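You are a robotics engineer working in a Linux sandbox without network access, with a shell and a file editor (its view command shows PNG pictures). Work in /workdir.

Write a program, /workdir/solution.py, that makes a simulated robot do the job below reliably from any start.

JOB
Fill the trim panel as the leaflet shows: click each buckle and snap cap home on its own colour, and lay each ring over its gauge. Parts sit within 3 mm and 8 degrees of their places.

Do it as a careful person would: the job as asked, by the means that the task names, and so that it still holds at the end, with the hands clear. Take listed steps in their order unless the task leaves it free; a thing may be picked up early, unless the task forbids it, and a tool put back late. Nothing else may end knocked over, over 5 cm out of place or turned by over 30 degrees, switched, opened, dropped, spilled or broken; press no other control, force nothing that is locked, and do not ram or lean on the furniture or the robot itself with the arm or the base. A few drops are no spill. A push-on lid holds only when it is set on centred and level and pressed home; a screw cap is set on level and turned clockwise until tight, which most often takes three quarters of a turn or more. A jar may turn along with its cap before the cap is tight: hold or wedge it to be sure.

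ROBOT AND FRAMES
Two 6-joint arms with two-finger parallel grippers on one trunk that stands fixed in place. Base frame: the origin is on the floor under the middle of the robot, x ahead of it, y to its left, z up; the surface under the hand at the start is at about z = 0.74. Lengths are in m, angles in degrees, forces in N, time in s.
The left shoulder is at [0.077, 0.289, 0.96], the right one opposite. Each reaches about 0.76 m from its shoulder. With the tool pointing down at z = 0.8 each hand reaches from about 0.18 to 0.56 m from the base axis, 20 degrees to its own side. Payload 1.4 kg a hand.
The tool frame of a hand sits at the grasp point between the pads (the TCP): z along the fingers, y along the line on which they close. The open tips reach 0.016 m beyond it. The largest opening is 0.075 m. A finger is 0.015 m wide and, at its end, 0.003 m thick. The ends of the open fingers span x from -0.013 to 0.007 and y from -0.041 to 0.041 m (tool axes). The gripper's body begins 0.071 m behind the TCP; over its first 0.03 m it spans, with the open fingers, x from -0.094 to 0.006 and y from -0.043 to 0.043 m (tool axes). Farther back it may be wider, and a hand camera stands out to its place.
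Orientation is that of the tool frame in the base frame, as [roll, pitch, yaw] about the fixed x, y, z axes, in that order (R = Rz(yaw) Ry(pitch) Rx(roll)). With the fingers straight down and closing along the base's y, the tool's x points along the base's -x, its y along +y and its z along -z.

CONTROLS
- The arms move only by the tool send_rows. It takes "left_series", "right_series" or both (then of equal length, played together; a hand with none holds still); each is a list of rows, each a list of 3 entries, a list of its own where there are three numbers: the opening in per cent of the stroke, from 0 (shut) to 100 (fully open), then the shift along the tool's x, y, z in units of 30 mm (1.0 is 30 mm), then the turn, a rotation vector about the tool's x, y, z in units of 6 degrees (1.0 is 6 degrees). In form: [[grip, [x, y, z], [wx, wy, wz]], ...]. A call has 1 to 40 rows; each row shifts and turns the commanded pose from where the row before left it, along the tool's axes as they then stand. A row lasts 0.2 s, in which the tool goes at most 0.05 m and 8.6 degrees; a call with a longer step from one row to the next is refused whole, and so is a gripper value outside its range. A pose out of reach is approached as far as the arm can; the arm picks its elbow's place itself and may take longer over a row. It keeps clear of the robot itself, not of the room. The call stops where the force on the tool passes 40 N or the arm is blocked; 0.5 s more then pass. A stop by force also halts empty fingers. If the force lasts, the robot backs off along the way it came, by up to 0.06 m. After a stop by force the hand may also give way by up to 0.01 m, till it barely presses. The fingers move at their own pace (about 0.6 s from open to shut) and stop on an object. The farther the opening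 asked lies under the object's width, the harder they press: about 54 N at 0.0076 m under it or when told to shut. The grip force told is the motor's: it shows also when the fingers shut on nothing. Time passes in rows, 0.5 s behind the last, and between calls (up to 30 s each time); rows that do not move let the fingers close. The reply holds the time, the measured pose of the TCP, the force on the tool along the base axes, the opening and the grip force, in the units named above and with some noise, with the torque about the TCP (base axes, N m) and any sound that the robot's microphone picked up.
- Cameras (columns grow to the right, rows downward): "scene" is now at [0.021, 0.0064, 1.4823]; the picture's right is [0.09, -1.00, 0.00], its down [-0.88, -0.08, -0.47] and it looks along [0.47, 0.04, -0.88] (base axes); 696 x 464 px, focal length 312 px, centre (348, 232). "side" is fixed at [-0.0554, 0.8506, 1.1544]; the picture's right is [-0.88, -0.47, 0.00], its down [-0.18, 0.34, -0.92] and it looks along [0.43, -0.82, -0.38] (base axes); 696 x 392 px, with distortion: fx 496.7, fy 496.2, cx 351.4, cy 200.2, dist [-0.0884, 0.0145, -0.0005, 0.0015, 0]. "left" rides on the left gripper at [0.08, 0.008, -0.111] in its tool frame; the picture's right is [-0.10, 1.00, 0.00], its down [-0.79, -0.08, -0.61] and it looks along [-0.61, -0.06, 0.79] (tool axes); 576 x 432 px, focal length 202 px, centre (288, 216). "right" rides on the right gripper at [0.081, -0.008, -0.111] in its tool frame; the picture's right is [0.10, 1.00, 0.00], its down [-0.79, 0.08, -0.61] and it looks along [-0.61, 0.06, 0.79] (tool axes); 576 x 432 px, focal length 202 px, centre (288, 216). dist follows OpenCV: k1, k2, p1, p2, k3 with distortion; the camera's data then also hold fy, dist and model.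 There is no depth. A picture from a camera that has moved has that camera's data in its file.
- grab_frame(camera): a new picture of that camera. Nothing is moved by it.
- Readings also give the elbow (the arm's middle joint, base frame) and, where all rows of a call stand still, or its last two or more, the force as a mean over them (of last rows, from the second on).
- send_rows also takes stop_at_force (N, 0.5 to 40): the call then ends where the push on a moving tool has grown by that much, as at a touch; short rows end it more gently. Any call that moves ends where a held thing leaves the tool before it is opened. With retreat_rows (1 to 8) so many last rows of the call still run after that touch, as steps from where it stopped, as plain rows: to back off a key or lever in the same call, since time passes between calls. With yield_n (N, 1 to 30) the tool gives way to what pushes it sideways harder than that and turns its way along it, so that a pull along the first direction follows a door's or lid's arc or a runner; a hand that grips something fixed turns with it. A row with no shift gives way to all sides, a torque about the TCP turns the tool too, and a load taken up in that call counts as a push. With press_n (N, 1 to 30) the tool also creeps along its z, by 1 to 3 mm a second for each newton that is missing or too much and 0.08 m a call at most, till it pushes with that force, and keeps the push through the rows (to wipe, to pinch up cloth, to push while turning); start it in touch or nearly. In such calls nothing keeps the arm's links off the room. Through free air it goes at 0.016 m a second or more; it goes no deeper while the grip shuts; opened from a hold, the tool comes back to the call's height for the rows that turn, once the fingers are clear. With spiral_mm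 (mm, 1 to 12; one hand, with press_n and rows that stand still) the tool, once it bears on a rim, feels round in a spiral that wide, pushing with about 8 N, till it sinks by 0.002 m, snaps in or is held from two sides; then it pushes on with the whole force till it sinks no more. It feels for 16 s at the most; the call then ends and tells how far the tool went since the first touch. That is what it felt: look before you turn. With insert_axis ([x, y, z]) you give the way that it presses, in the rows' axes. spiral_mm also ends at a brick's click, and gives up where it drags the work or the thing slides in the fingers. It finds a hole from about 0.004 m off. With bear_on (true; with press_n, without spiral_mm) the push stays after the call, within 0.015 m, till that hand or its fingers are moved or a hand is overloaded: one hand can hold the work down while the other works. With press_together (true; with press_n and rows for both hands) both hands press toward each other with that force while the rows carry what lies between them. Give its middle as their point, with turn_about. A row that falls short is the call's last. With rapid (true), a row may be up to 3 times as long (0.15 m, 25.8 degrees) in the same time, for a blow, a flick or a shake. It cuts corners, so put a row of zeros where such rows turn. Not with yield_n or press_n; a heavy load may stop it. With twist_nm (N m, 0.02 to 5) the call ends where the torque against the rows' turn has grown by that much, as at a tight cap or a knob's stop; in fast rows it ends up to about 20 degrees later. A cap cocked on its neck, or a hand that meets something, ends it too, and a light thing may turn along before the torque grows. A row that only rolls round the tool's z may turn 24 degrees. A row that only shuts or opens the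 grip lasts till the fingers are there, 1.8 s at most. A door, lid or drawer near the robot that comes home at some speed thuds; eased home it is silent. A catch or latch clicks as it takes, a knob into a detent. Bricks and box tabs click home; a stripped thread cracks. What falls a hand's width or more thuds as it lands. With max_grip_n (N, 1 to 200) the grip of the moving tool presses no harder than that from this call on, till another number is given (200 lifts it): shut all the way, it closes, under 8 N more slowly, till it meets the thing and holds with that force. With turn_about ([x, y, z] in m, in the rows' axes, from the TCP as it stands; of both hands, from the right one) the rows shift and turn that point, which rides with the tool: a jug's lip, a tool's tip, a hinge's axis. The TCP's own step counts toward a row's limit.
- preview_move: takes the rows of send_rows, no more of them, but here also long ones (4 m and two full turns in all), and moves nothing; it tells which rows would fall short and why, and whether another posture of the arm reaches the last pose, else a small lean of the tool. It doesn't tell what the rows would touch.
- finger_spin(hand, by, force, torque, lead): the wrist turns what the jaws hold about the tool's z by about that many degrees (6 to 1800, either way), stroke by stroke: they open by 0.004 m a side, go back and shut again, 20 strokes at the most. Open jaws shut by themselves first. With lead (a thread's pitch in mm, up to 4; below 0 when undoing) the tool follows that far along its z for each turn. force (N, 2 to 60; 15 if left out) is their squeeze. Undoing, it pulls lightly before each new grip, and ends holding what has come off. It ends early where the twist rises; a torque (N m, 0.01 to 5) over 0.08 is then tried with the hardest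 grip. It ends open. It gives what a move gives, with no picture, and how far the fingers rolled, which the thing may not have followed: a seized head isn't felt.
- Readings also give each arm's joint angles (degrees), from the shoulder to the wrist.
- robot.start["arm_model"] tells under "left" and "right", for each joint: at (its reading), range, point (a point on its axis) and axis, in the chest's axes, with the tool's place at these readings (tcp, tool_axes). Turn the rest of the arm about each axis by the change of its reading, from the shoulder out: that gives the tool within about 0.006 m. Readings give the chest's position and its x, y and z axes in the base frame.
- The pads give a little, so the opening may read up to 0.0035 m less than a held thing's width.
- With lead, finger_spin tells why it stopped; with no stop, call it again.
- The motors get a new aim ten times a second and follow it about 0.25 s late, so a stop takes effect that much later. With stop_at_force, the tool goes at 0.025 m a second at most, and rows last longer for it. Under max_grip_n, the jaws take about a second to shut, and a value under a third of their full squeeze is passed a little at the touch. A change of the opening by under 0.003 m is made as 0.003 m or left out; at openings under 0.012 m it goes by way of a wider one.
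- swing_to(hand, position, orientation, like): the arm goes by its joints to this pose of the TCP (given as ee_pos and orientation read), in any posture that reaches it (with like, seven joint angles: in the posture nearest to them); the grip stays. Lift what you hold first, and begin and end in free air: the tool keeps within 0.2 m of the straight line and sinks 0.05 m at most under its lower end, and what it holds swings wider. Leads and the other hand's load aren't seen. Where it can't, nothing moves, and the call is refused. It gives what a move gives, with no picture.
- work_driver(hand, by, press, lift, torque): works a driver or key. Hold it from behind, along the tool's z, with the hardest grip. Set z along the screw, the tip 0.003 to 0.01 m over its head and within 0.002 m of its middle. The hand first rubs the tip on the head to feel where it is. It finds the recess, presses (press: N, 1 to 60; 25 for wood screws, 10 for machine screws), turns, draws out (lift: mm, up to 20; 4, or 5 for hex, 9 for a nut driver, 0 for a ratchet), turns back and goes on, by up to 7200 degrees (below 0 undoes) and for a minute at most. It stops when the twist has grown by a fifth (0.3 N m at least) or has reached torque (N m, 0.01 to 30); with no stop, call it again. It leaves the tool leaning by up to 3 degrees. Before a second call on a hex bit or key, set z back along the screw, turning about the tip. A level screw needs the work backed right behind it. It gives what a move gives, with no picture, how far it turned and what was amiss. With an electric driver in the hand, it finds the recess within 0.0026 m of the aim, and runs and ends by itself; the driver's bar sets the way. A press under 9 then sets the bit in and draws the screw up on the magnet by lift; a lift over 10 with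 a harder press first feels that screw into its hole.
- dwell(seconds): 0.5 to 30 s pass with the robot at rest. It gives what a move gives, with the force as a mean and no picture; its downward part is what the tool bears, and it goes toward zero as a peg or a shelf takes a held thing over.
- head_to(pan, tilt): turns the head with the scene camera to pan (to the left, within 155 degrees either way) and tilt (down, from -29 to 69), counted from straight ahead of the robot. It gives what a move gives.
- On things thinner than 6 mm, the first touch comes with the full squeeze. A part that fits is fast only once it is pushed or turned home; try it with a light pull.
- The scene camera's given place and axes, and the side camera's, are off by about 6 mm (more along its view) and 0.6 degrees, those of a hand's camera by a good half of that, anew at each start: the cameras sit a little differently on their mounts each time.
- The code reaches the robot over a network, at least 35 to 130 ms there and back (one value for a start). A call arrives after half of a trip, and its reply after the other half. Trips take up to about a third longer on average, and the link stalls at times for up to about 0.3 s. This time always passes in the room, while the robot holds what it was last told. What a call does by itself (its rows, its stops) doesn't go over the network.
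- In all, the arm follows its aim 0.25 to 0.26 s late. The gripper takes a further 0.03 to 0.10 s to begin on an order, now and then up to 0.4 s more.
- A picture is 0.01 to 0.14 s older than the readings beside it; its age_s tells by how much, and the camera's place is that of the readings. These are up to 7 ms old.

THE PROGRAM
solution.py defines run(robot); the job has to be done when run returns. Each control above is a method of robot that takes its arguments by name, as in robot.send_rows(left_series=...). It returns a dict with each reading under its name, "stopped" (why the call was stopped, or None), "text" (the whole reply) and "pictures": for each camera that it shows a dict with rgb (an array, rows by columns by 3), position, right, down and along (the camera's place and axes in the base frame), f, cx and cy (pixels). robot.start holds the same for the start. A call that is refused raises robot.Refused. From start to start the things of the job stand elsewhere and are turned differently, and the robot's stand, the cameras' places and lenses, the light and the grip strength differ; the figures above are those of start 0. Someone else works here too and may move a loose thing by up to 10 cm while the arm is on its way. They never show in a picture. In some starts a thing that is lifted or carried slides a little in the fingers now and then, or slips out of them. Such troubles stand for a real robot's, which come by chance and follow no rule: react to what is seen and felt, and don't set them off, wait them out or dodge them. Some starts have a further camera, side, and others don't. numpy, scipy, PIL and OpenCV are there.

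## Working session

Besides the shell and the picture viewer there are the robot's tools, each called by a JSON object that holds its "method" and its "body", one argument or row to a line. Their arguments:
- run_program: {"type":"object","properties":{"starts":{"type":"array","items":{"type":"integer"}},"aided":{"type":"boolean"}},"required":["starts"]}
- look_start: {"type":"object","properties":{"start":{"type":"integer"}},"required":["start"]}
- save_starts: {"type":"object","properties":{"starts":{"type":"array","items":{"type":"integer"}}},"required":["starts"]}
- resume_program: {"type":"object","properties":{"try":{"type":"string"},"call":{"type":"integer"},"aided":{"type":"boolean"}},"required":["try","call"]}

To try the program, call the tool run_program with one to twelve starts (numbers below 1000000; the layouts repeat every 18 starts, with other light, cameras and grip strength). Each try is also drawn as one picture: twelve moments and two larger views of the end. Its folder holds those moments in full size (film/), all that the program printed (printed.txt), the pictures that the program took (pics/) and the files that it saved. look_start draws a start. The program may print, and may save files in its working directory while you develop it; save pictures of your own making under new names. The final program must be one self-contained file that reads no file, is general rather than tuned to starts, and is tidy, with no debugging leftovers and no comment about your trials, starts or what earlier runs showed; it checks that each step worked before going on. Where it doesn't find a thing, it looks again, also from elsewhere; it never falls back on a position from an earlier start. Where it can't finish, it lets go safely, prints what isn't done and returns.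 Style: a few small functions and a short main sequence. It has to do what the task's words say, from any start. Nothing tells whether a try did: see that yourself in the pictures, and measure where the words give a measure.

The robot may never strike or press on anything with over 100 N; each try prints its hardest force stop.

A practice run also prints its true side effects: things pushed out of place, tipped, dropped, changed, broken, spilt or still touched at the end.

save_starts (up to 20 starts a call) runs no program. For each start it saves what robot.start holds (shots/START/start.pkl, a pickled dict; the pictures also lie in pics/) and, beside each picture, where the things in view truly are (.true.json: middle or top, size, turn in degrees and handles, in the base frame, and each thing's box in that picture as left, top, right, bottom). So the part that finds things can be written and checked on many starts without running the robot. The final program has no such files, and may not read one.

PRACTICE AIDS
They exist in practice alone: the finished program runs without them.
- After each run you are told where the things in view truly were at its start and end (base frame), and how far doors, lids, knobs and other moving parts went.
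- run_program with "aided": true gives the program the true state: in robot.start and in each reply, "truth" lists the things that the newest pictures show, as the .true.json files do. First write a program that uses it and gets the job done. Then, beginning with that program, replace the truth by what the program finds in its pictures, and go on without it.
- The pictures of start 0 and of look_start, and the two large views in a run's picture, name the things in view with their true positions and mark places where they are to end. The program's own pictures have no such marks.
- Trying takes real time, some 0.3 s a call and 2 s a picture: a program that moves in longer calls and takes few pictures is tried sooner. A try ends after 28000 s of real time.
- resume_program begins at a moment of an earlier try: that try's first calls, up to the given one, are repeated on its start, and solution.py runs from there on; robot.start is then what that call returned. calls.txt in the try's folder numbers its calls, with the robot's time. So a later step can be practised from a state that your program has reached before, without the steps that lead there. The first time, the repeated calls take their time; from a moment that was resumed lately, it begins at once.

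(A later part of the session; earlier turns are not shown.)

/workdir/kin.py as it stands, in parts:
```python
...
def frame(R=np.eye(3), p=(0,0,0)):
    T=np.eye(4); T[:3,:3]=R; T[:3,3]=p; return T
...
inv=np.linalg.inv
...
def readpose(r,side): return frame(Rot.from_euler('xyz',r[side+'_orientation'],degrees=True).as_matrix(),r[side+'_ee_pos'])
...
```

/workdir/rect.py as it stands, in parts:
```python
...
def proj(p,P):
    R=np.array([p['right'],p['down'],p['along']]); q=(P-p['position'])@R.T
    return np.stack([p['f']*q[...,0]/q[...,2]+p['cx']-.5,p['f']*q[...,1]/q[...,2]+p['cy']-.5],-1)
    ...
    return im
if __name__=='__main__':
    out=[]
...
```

View /workdir/v/a.png

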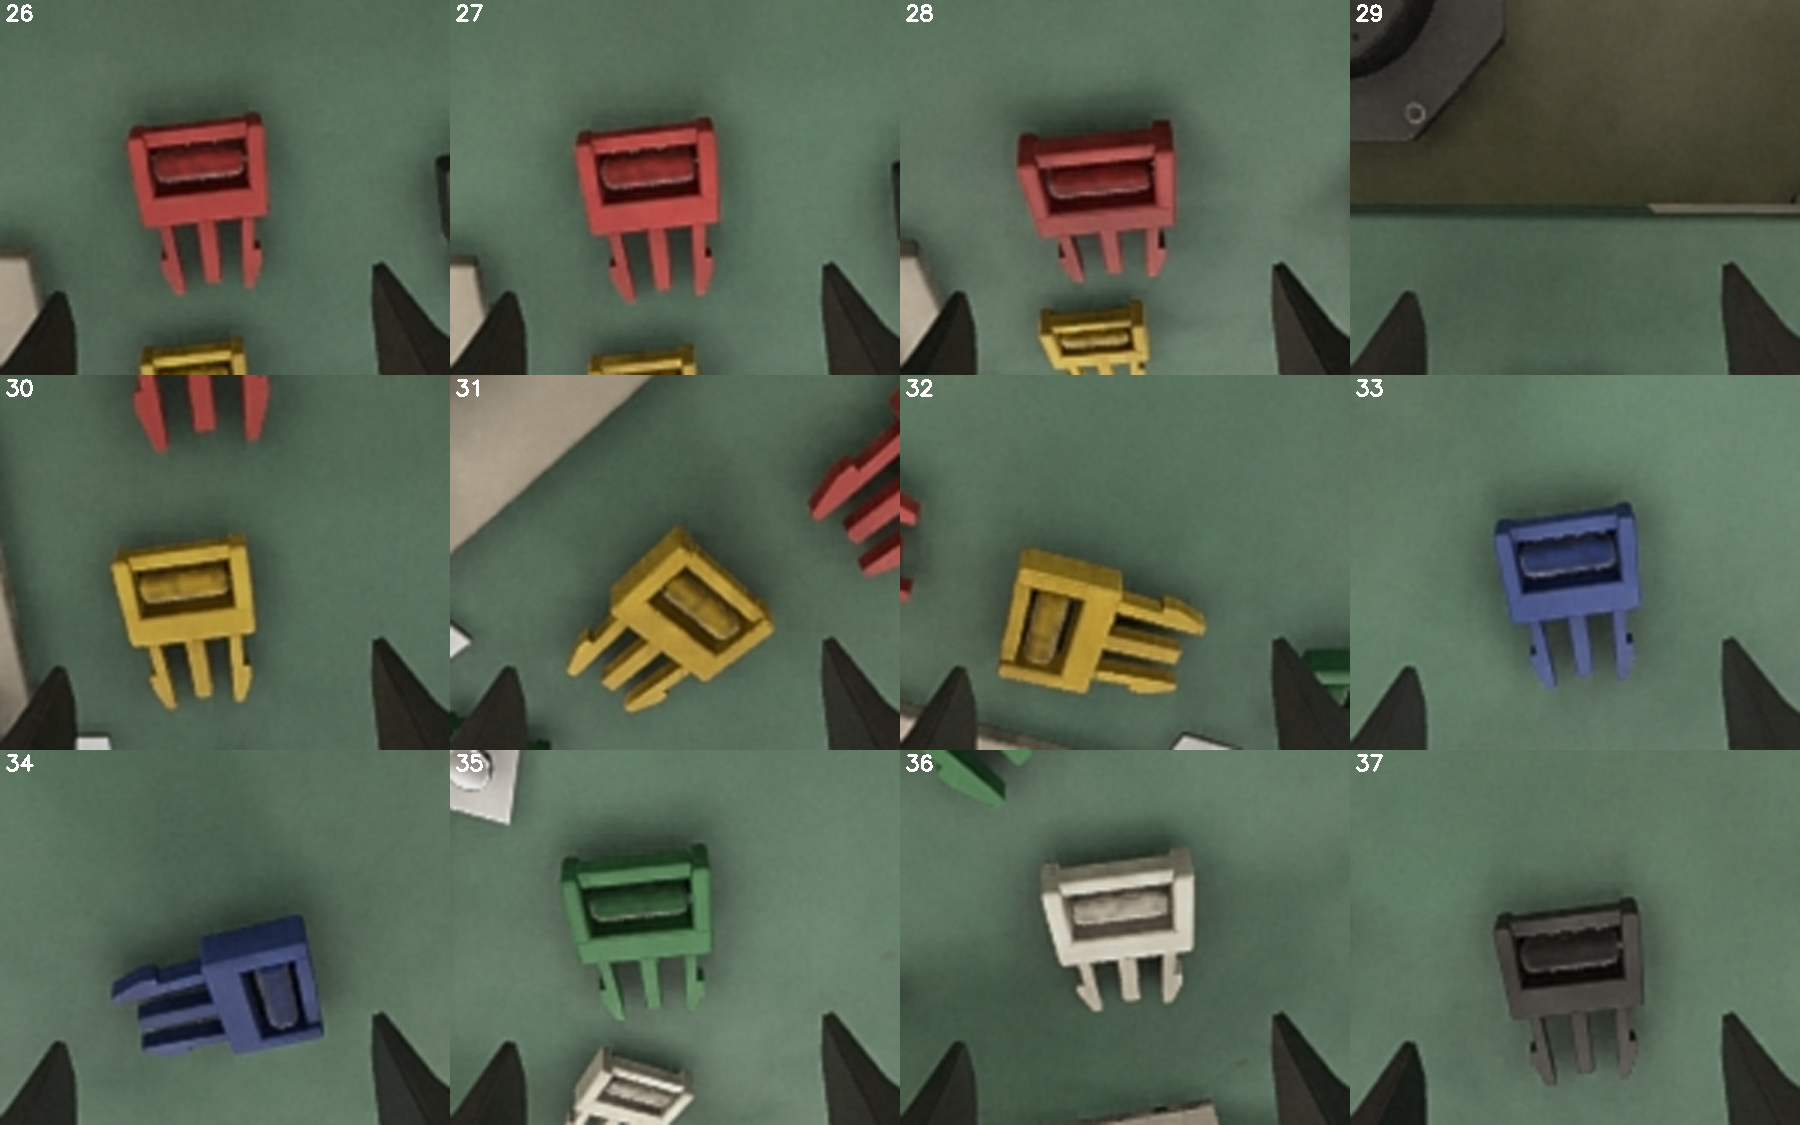

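View /workdir/v/b.png

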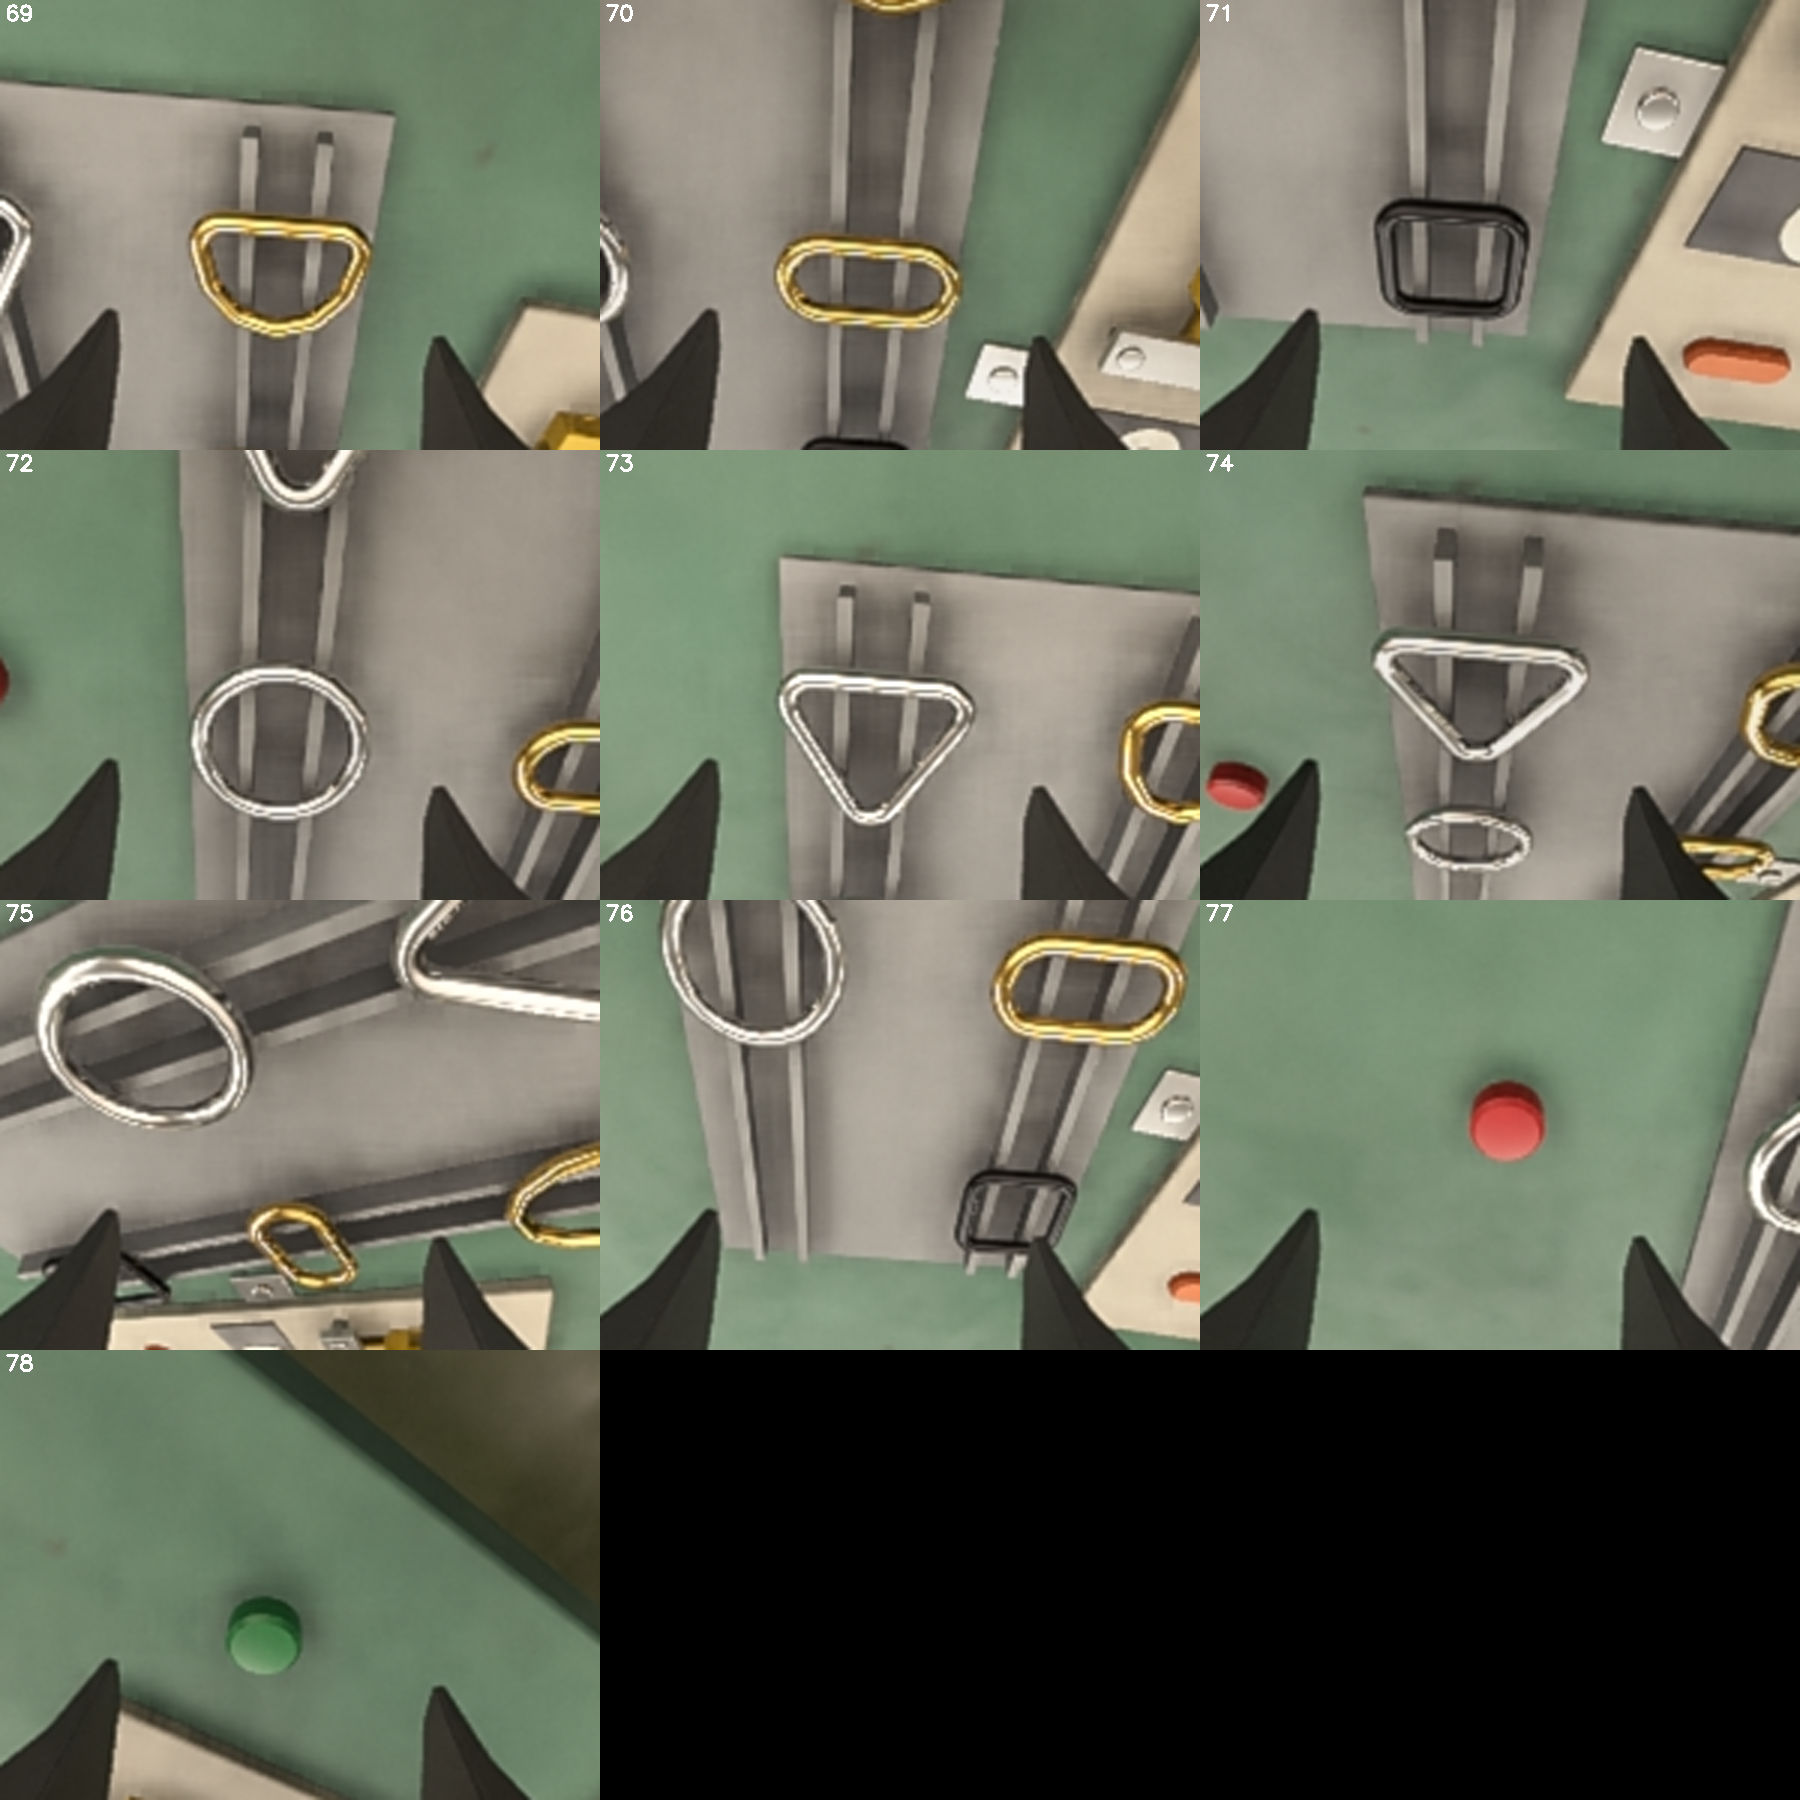

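```bash
cd /workdir; cat > vis0.py <<'EOF'
import numpy as np, cv2
from kin import *
from scipy.ndimage import map_coordinates
def campose(p): return frame(np.array([p['right'],p['down'],p['along']]).T,p['position'])
def ortho(T):
    T=T.copy(); u,_,v=np.linalg.svd(T[:3,:3]); T[:3,:3]=u@v; return T
def twist(x): return frame(Rot.from_rotvec(x[3:6]).as_matrix(),x[:3])
def apply(T,P): return P@T[:3,:3].T+T[:3,3]
def pix(p,q): return p['f']*q[...,:2]/np.maximum(q[...,2:],1e-3)+(p['cx']-.5,p['cy']-.5)
COL=dict(blue=(45,60,115),red=(150,40,40),white=(200,200,180),green=(50,115,60),black=(55,52,52),yellow=(185,155,45),orange=(200,110,65),panel=(175,165,145),table=(95,125,100),strip=(100,98,100))
def outline(corners,counts,keep=None):
    P,N=[],[]; c=np.array(corners,float)
    for i,n in enumerate(counts):
        a,b=c[i],c[(i+1)%len(c)]; d=(b-a)/np.linalg.norm(b-a)
        for t in np.linspace(0,1,n+2)[1:-1] if n>0 else []: P.append(a+t*(b-a)); N.append([d[1],-d[0]])
    return np.array(P),np.array(N)
def box(x0,x1,y0,y1,counts): return outline([(x0,y0),(x1,y0),(x1,y1),(x0,y1)],counts)
def arc(x,y,r,n,a0=0,a1=360):
    a=np.radians(a0+(a1-a0)*(np.arange(n)+.5)/n); N=np.c_[np.cos(a),np.sin(a)]
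    return N*r+(x,y),N
def edges(PN,profile,inside,outside,K=4):
    P,N=PN; pr=np.array(list(profile)+[profile[-1]]*(K-len(profile)),float)
    X=np.concatenate([P[:,None]+N[:,None]*pr[None,:,:1],np.broadcast_to(pr[None,:,1:],(len(P),K,1))],-1)
    c=np.subtract(COL[inside],COL[outside]).astype(float)
    return X,np.c_[N,np.zeros(len(N))],np.tile(c/np.linalg.norm(c),(len(P),1))
def join(parts): return tuple(np.concatenate(a) for a in zip(*parts))
def silhouette(p,model,T):
    """T: model->camera. returns chosen model points, pixel, image normal"""
    X,N,C=model[:3]
    q=apply(T,X); t=np.cross([0,0,1],N)@T[:3,:3].T if len(model)<4 else model[3]@T[:3,:3].T
    m=np.cross(q[:,0],t); m*=np.sign((m*(N@T[:3,:3].T)).sum(1))[:,None]
    k=np.einsum('nkj,nj->nk',q,m).argmax(1); i=np.arange(len(X))
    n=m[:,:2]/np.linalg.norm(m[:,:2],axis=1,keepdims=True)
    return k,q[i,k],n
def sample(img,uv):
    sh=uv.shape[:-1]; u=uv.reshape(-1,1,2).astype(np.float32) if uv.ndim!=3 else uv.astype(np.float32)
    return cv2.remap(img,u,None,cv2.INTER_CUBIC,borderMode=cv2.BORDER_REPLICATE).reshape(*sh,-1)
def search(img,uv,n,C,span,mask=None):
    s=np.arange(-span-.5,span+.51,0.25); t=np.c_[-n[:,1],n[:,0]]
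    prof=sum(sample(img,(uv+t*o)[:,None]+n[:,None]*s[None,:,None]) for o in (-1,0,1))/3
    v=np.einsum('nsc,nc->ns',prof,C); g=v[:,:-4]-v[:,4:]; s=s[2:-2]
    g=cv2.GaussianBlur(g,(7,1),1.3)
    k=(g*np.exp(-.5*(s/span)**2)).argmax(1); i=np.arange(len(k))
    for _ in range(3):
        k=np.clip(k,1,len(s)-2); k=k+(g[i,k+1]>g[i,k])*1-(g[i,k-1]>g[i,k])*1
    ok=(k>0)&(k<len(s)-1); k=np.clip(k,1,len(s)-2)
    a,b,c=g[i,k-1],g[i,k],g[i,k+1]
    d=s[k]+0.25*np.clip(0.5*(a-c)/np.minimum(a-2*b+c,-1e-6),-1,1)
    h,w=img.shape[:2]; ok&=(uv[:,0]>4)&(uv[:,0]<w-5)&(uv[:,1]>4)&(uv[:,1]<h-5)
    if mask is not None: ok&=~mask[np.clip(uv[:,1].astype(int),0,h-1),np.clip(uv[:,0].astype(int),0,w-1)]
    return d,np.where(ok,b,0)
EOF
cat > ba.py <<'EOF'
from vis0 import *
from scipy.optimize import least_squares
from scipy.sparse import lil_matrix
import sys
np.set_printoptions(precision=2,suppress=True,linewidth=170)
SOCK=['blue','red','white','green','black','yellow']; STUD=['yellow','green','red','black','blue','white']
par=dict(hx=118,hy=208,t=3,sx0=-83,sx1=-45,sw=18,sz0=8,sz1=20,sp=66,dx=21,dr=13,dz=4,dp=66,kx0=5,kx1=37,ky=198,kz=3.5,
  gx=80,gp=80,gz=9,gr=17,sq=14,sqx=80,dx0=67,dcx=76,drr=17,tx0=66,tx1=102,tw=20,ox=80,ol=11,orr=7,gc=1)
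def model(v):
    a=dict(zip(par,np.array(v)/1000)); g=type('G',(),a)
    M=[edges(box(-g.hx,g.hx,-g.hy,g.hy,[20,30,20,30]),[(0,0),(0,g.t)],'panel','table'),
       edges(box(g.kx0,g.kx1,-g.ky,g.ky,[3,30,3,30]),[(0,g.kz)],'strip','panel')]
    for i in range(6):
        y=(2.5-i)*g.sp
        M.append(edges(box(g.sx0,g.sx1,y-g.sw,y+g.sw,[7,0,7,8]),[(0,g.sz0),(0,g.sz1)],SOCK[i],'panel'))
        M.append(edges(arc(g.dx,(2.5-i)*g.dp,g.dr,14),[(0,g.dz)],STUD[i],'strip'))
    pr=[(0,g.t),(0,g.gz-g.gc),(-g.gc,g.gz)]
    sh=[arc(g.gx,2*g.gp,g.gr,16),arc(g.dcx,g.gp,g.drr,10,-85,85),box(g.dx0,1,g.gp-.015,g.gp+.015,[0,0,0,6]),box(g.sqx-g.sq,g.sqx+g.sq,-g.sq,g.sq,[4]*4),
        outline([(g.tx0,-g.gp-g.tw),(g.tx1,-g.gp),(g.tx0,-g.gp+g.tw)],[4,4,4]),
        arc(g.ox,-2*g.gp+g.ol,g.orr,4,0,180),arc(g.ox,-2*g.gp-g.ol,g.orr,4,180,360),box(g.ox-g.orr,g.ox+g.orr,-2*g.gp-g.ol,-2*g.gp+g.ol,[0,4,0,4])]
    M+=[edges(s,pr,'orange','panel') for s in sh]
    return join(M)
def handmask(l):
    g=cv2.cvtColor(l['pic']['rgb'],cv2.COLOR_RGB2GRAY)
    m=np.zeros(g.shape,np.uint8); dy=0 
    w=l['r'][l['side']+'_width']
    T=inv(campose(l['pic']))@readpose(l['r'],l['side'])
    for s in (-1,1):
        P=np.array([(0.009,s*(w/2-.003),0.02),(0.009,s*(w/2+.009),0.02),(0.009,s*(w/2+0.03),-0.071),(0.009,s*(w/2-0.003),-0.071),(-0.09,s*(w/2-0.003),-0.071),(-0.013,s*(w/2-.003),0.02)])
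        cv2.fillConvexPoly(m,cv2.convexHull(pix(l['pic'],apply(T,P)).astype(np.int32)),1)
    m[280:,130:460]=1
    return cv2.dilate(m,np.ones((7,7)))>0
def coarse(l,M,T):
    p=l['pic']; img=cv2.GaussianBlur(l['img'],(0,0),2.0)
    best=(-1,None)
    for roll in np.radians(np.arange(-6,6.1,2)):
      for dz in (-.01,0,.01):
        T1=twist([0,0,dz,0,0,roll])@T
        k,q,n=silhouette(p,M,T1)
        for a in np.radians(np.arange(-6,6.1,.75)):
            Ts=[twist([0,0,0,a,b,0]) for b in np.radians(np.arange(-6,6.1,.75))]
            uv=np.array([pix(p,apply(t,q)) for t in Ts])
            g=((sample(img,uv-n*1.5)-sample(img,uv+n*1.5))*M[2]).sum(-1)
            s=np.clip(g,-15,15).sum(1)
            if s.max()>best[0]: best=(s.max(),Ts[s.argmax()]@T1)
    return best[1]
def refine(l,M,T,spans=(6,5,4,3,3,2,2)):
    p=l['pic']
    for span in spans:
        k,q,n=silhouette(p,M,T); uv=pix(p,q)
        d,g=search(l['img'],uv,n,M[2],span,l['mask']); w=np.clip((g-4)/15,0,1)*(q[:,2]>.03)
        J=np.stack([((pix(p,apply(twist(e*1e-5),q))-uv)*n).sum(1)/1e-5 for e in np.eye(6)],1)
        x=np.zeros(6)
        for _ in range(5):
            ww=w/(1+((d-J@x)/(span/4))**2); x=np.linalg.solve(J.T@(J*ww[:,None])+np.eye(6),J.T@(ww*d))
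        T=twist(x)@T
    return T
def draw(l,M,T,s=3):
    im=cv2.resize(l['pic']['rgb'][...,::-1],None,fx=s,fy=s,interpolation=cv2.INTER_CUBIC)
    k,q,n=silhouette(l['pic'],M,T)
    for u in (pix(l['pic'],q)+.5)*s-.5: cv2.circle(im,tuple(int(round(a*8)) for a in np.clip(u,-1e4,1e4)),12,(255,0,255),-1,cv2.LINE_AA,3)
    return im
if __name__=='__main__':
    log=[l for l in pickle.load(open('runs/007_start0/log.pkl','rb')) if l['tag'] in('panel',)]
    v=np.array(list(par.values()),float); M=model(v)
    PAN=frame(p=(0.458,0.062,0.74))
    for l in log:
        l['img']=l['pic']['rgb'].astype(np.float32); l['mask']=handmask(l)
        l['T']=refine(l,M,coarse(l,M,inv(ortho(campose(l['pic'])))@PAN))
    pickle.dump([l['T'] for l in log],open('T0.pkl','wb'))
    cv2.imwrite('v/a.png',np.vstack([np.hstack([draw(log[i],M,log[i]['T'],1.5) for i in r]) for r in ((0,5),(12,30),(35,45))]))
EOF
time python3 ba.py
```

```text
real	0m36.652s
user	0m36.026s
sys	0m0.545s
```

View /workdir/v/a.png

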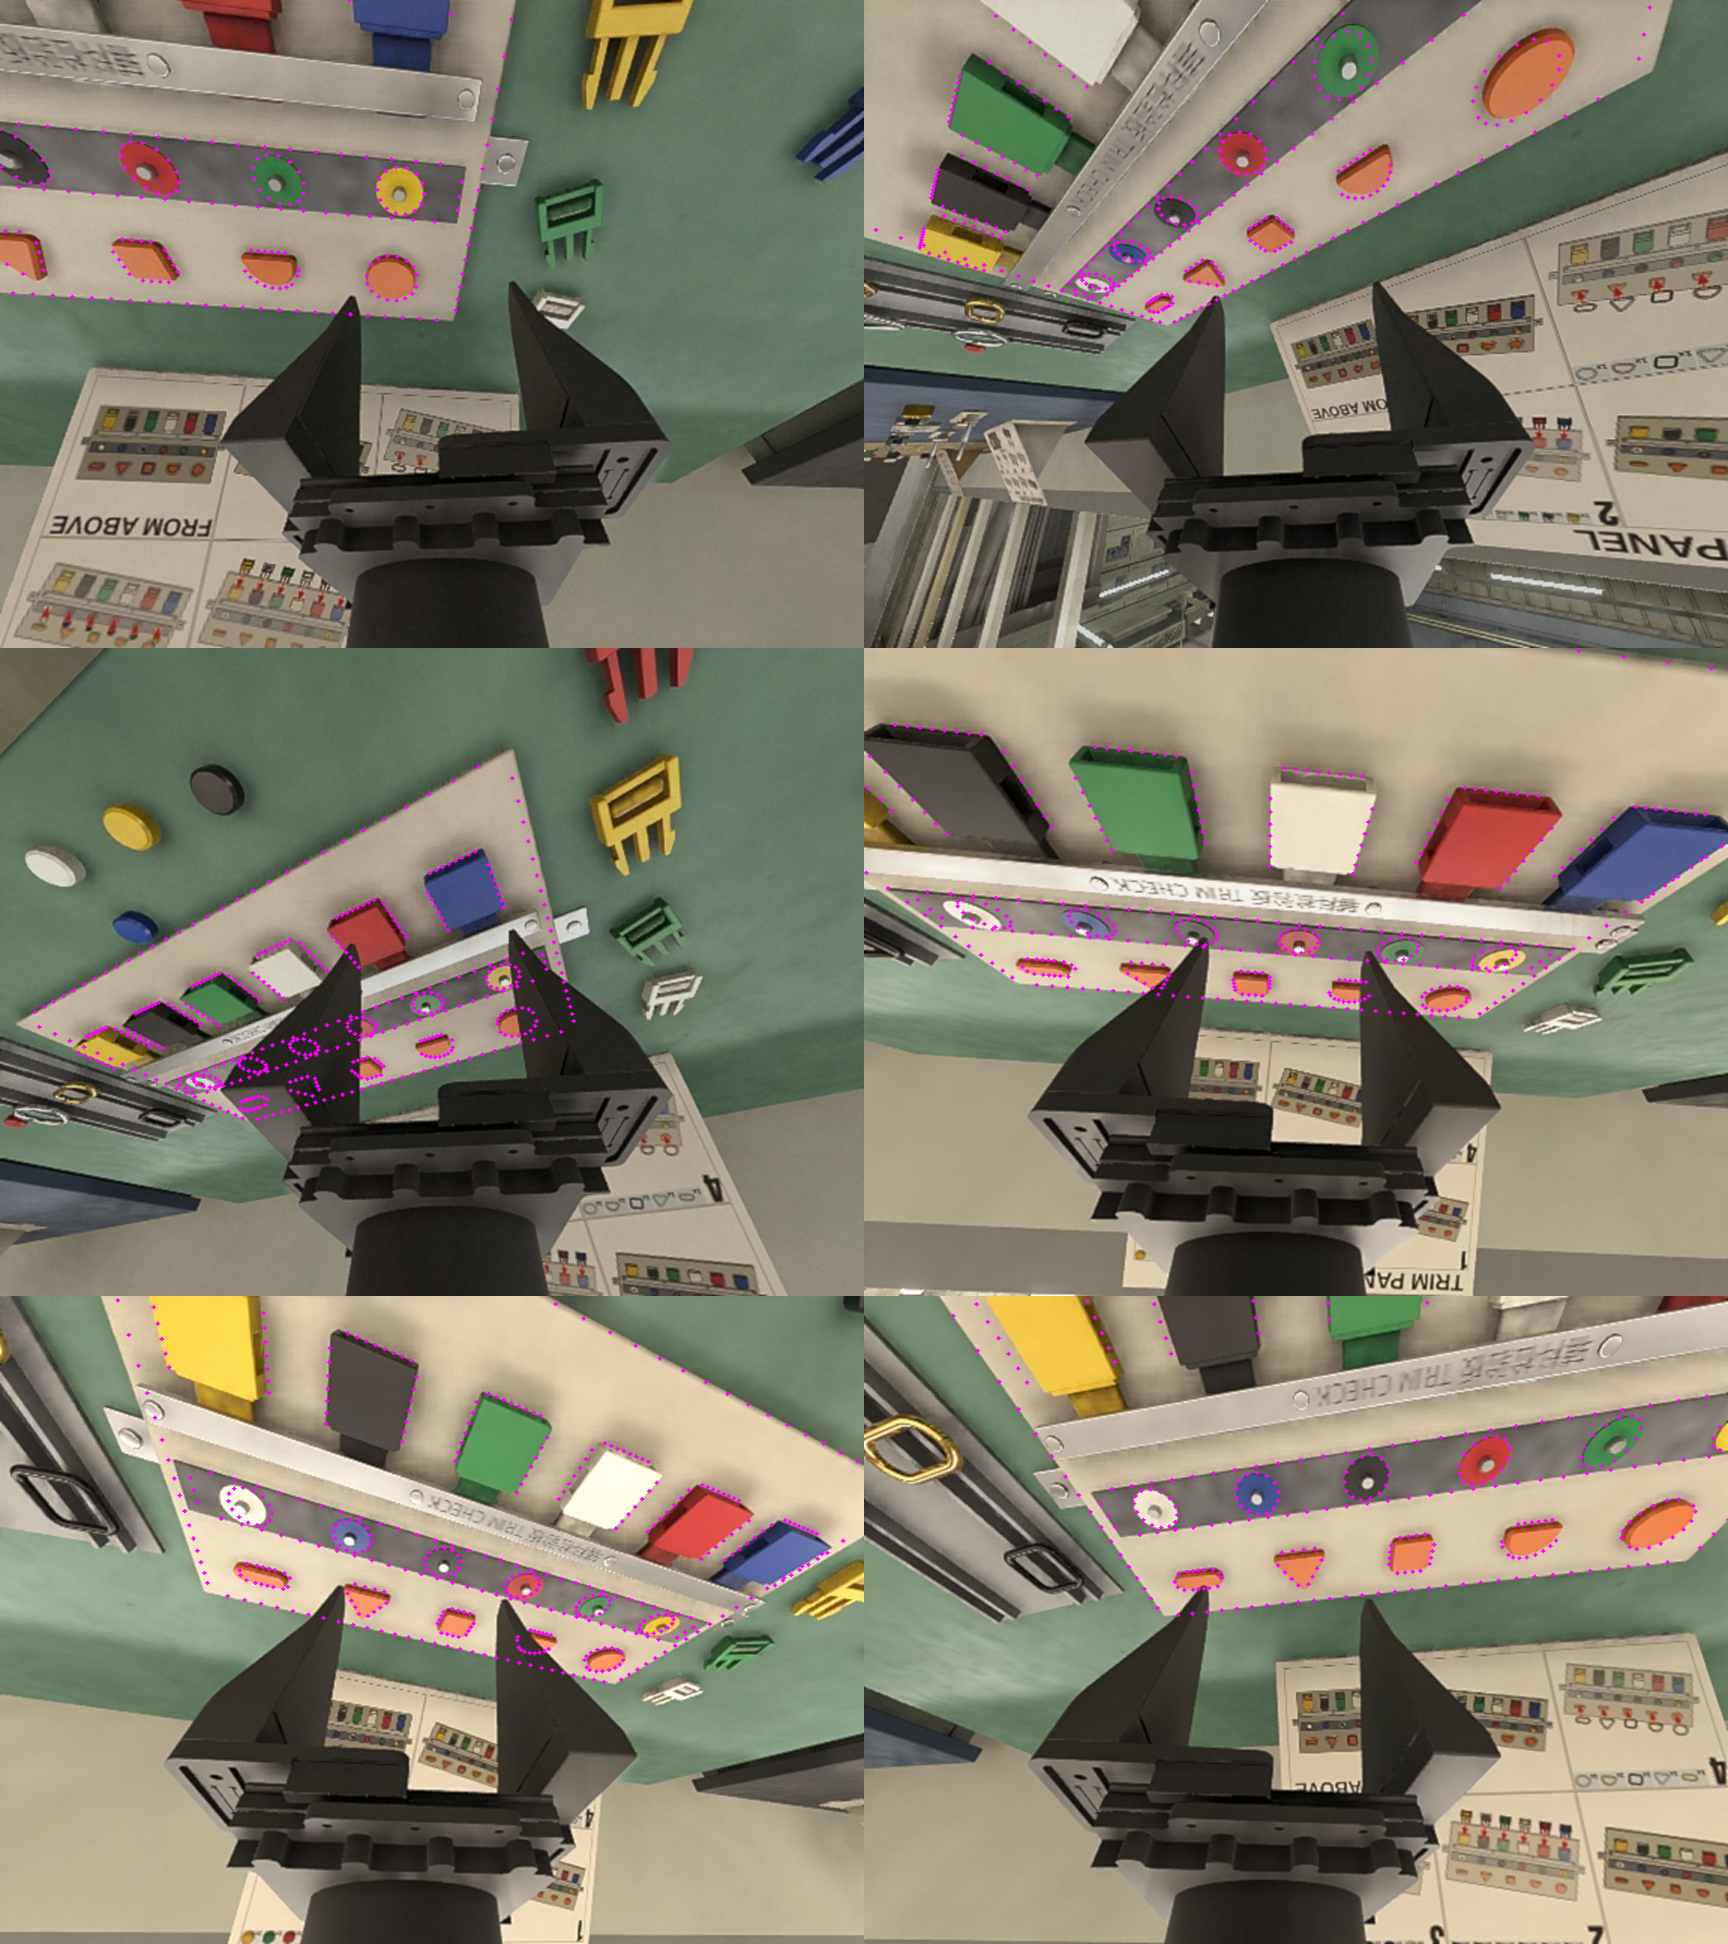

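```bash
cd /workdir; cat > ba2.py <<'EOF'
from ba import *
def bundle(views,model,v,free,spans,prior=None):
    """views: list of dict(pic,img,mask,T). Gauss-Newton with Schur complement."""
    v=v.copy()
    for span in spans:
        M=model(v); dM=[(model(v+e*0.01)[0]-M[0])/0.01 for e in np.eye(len(v))[free]]
        data=[]
        for l in views:
            p,T=l['pic'],l['T']; k,q,n=silhouette(p,M,T); uv=pix(p,q); i=np.arange(len(k))
            d,g=search(l['img'],uv,n,M[2],span,l['mask']); w=np.clip((g-4)/15,0,1)*(q[:,2]>.03)
            J=np.stack([((pix(p,apply(twist(e*1e-5),q))-uv)*n).sum(1)/1e-5 for e in np.eye(6)],1)
            K=np.stack([((pix(p,q+0.01*D[i,k]@T[:3,:3].T)-uv)*n).sum(1)/0.01 for D in dM],1)
            data.append([d,w,J,K,np.zeros(6)])
        y=np.zeros(len(free))
        for it in range(4):
            H=np.eye(len(y))*.3; b=np.zeros(len(y)); keep=[]
            for d,w,J,K,x in data:
                ww=w/(1+((d-J@x-K@y)/(span/4))**2)
                A=np.linalg.inv(J.T@(J*ww[:,None])+np.eye(6)*10); B=J.T@(K*ww[:,None]); c=J.T@(ww*d)
                H+=K.T@(K*ww[:,None])-B.T@A@B; b+=K.T@(ww*d)-B.T@A@c; keep.append((A,B,c))
            y=np.linalg.solve(H,b)
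            for D,(A,B,c) in zip(data,keep): D[4]=A@(c-B@y)
        res=[]
        for l,(d,w,J,K,x) in zip(views,data):
            l['T']=twist(x)@l['T']; r=(d-J@x-K@y)[w>.5]; res.append(np.median(abs(r)))
        v[free]+=y
    print('median res',np.array(res)); return v,np.sqrt(np.diag(np.linalg.inv(H)))*.25
if __name__=='__main__':
    log=[l for l in pickle.load(open('runs/007_start0/log.pkl','rb')) if l['tag'] in('panel',)]
    for l,T in zip(log,pickle.load(open('T0.pkl','rb'))):
        l['img']=l['pic']['rgb'].astype(np.float32); l['mask']=handmask(l); l['T']=T
    par.update(hy=212,ky=202)
    v=np.array(list(par.values()),float); names=list(par)
    free=[i for i,n in enumerate(names) if n not in('sp',)]
    v,sd=bundle(log,model,v,free,[10,8,8,6,6,5,5,4,4,3,3,3,2,2,2,2])
    print({n:round(float(a),2) for n,a in zip(names,v)}); print(sd)
    pickle.dump((v,[l['T'] for l in log]),open('T1.pkl','wb'))
    M=model(v)
    cv2.imwrite('v/a.png',np.vstack([draw(log[i],M,log[i]['T'],3)[:720] for i in (30,45)]))
EOF
time python3 ba2.py
```

```text
median res [0.15 0.15 0.13 0.18 0.16 0.1  0.13 0.17 0.2  0.13 0.17 0.16 0.12 0.09 0.13 0.13 0.21 0.15 0.19 0.14 0.14 0.15 0.1  0.12 0.15 0.09 0.2  0.17 0.22 0.13 0.18 0.19 0.14
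 0.17 0.11 0.12 0.12 0.15 0.09 0.16 0.17 0.1  0.15 0.14 0.14 0.11 0.14 0.09 0.15 0.16 0.2  0.14]
{'hx': 116.99, 'hy': 209.53, 't': 0.49, 'sx0': -81.64, 'sx1': -40.58, 'sw': 17.91, 'sz0': 1.82, 'sz1': 12.48, 'sp': 66.0, 'dx': 18.32, 'dr': 13.24, 'dz': 3.53, 'dp': 66.09, 'kx0': 2.02, 'kx1': 34.55, 'ky': 200.37, 'kz': 1.85, 'gx': 77.52, 'gp': 80.11, 'gz': 7.0, 'gr': 16.8, 'sq': 13.55, 'sqx': 77.48, 'dx0': 66.57, 'dcx': 73.02, 'drr': 15.8, 'tx0': 65.56, 'tx1': 101.45, 'tw': 20.7, 'ox': 77.49, 'ol': 11.82, 'orr': 6.91, 'gc': 1.37}
[0.02 0.03 0.08 0.02 0.41 0.01 0.07 0.07 0.02 0.01 0.08 0.01 0.02 0.02 0.03 0.08 0.03 0.01 0.1  0.02 0.02 0.03 0.03 0.07 0.05 0.03 0.1  0.05 0.03 0.03 0.02 0.07]
real	0m10.058s
user	0m9.771s
sys	0m0.461s
```

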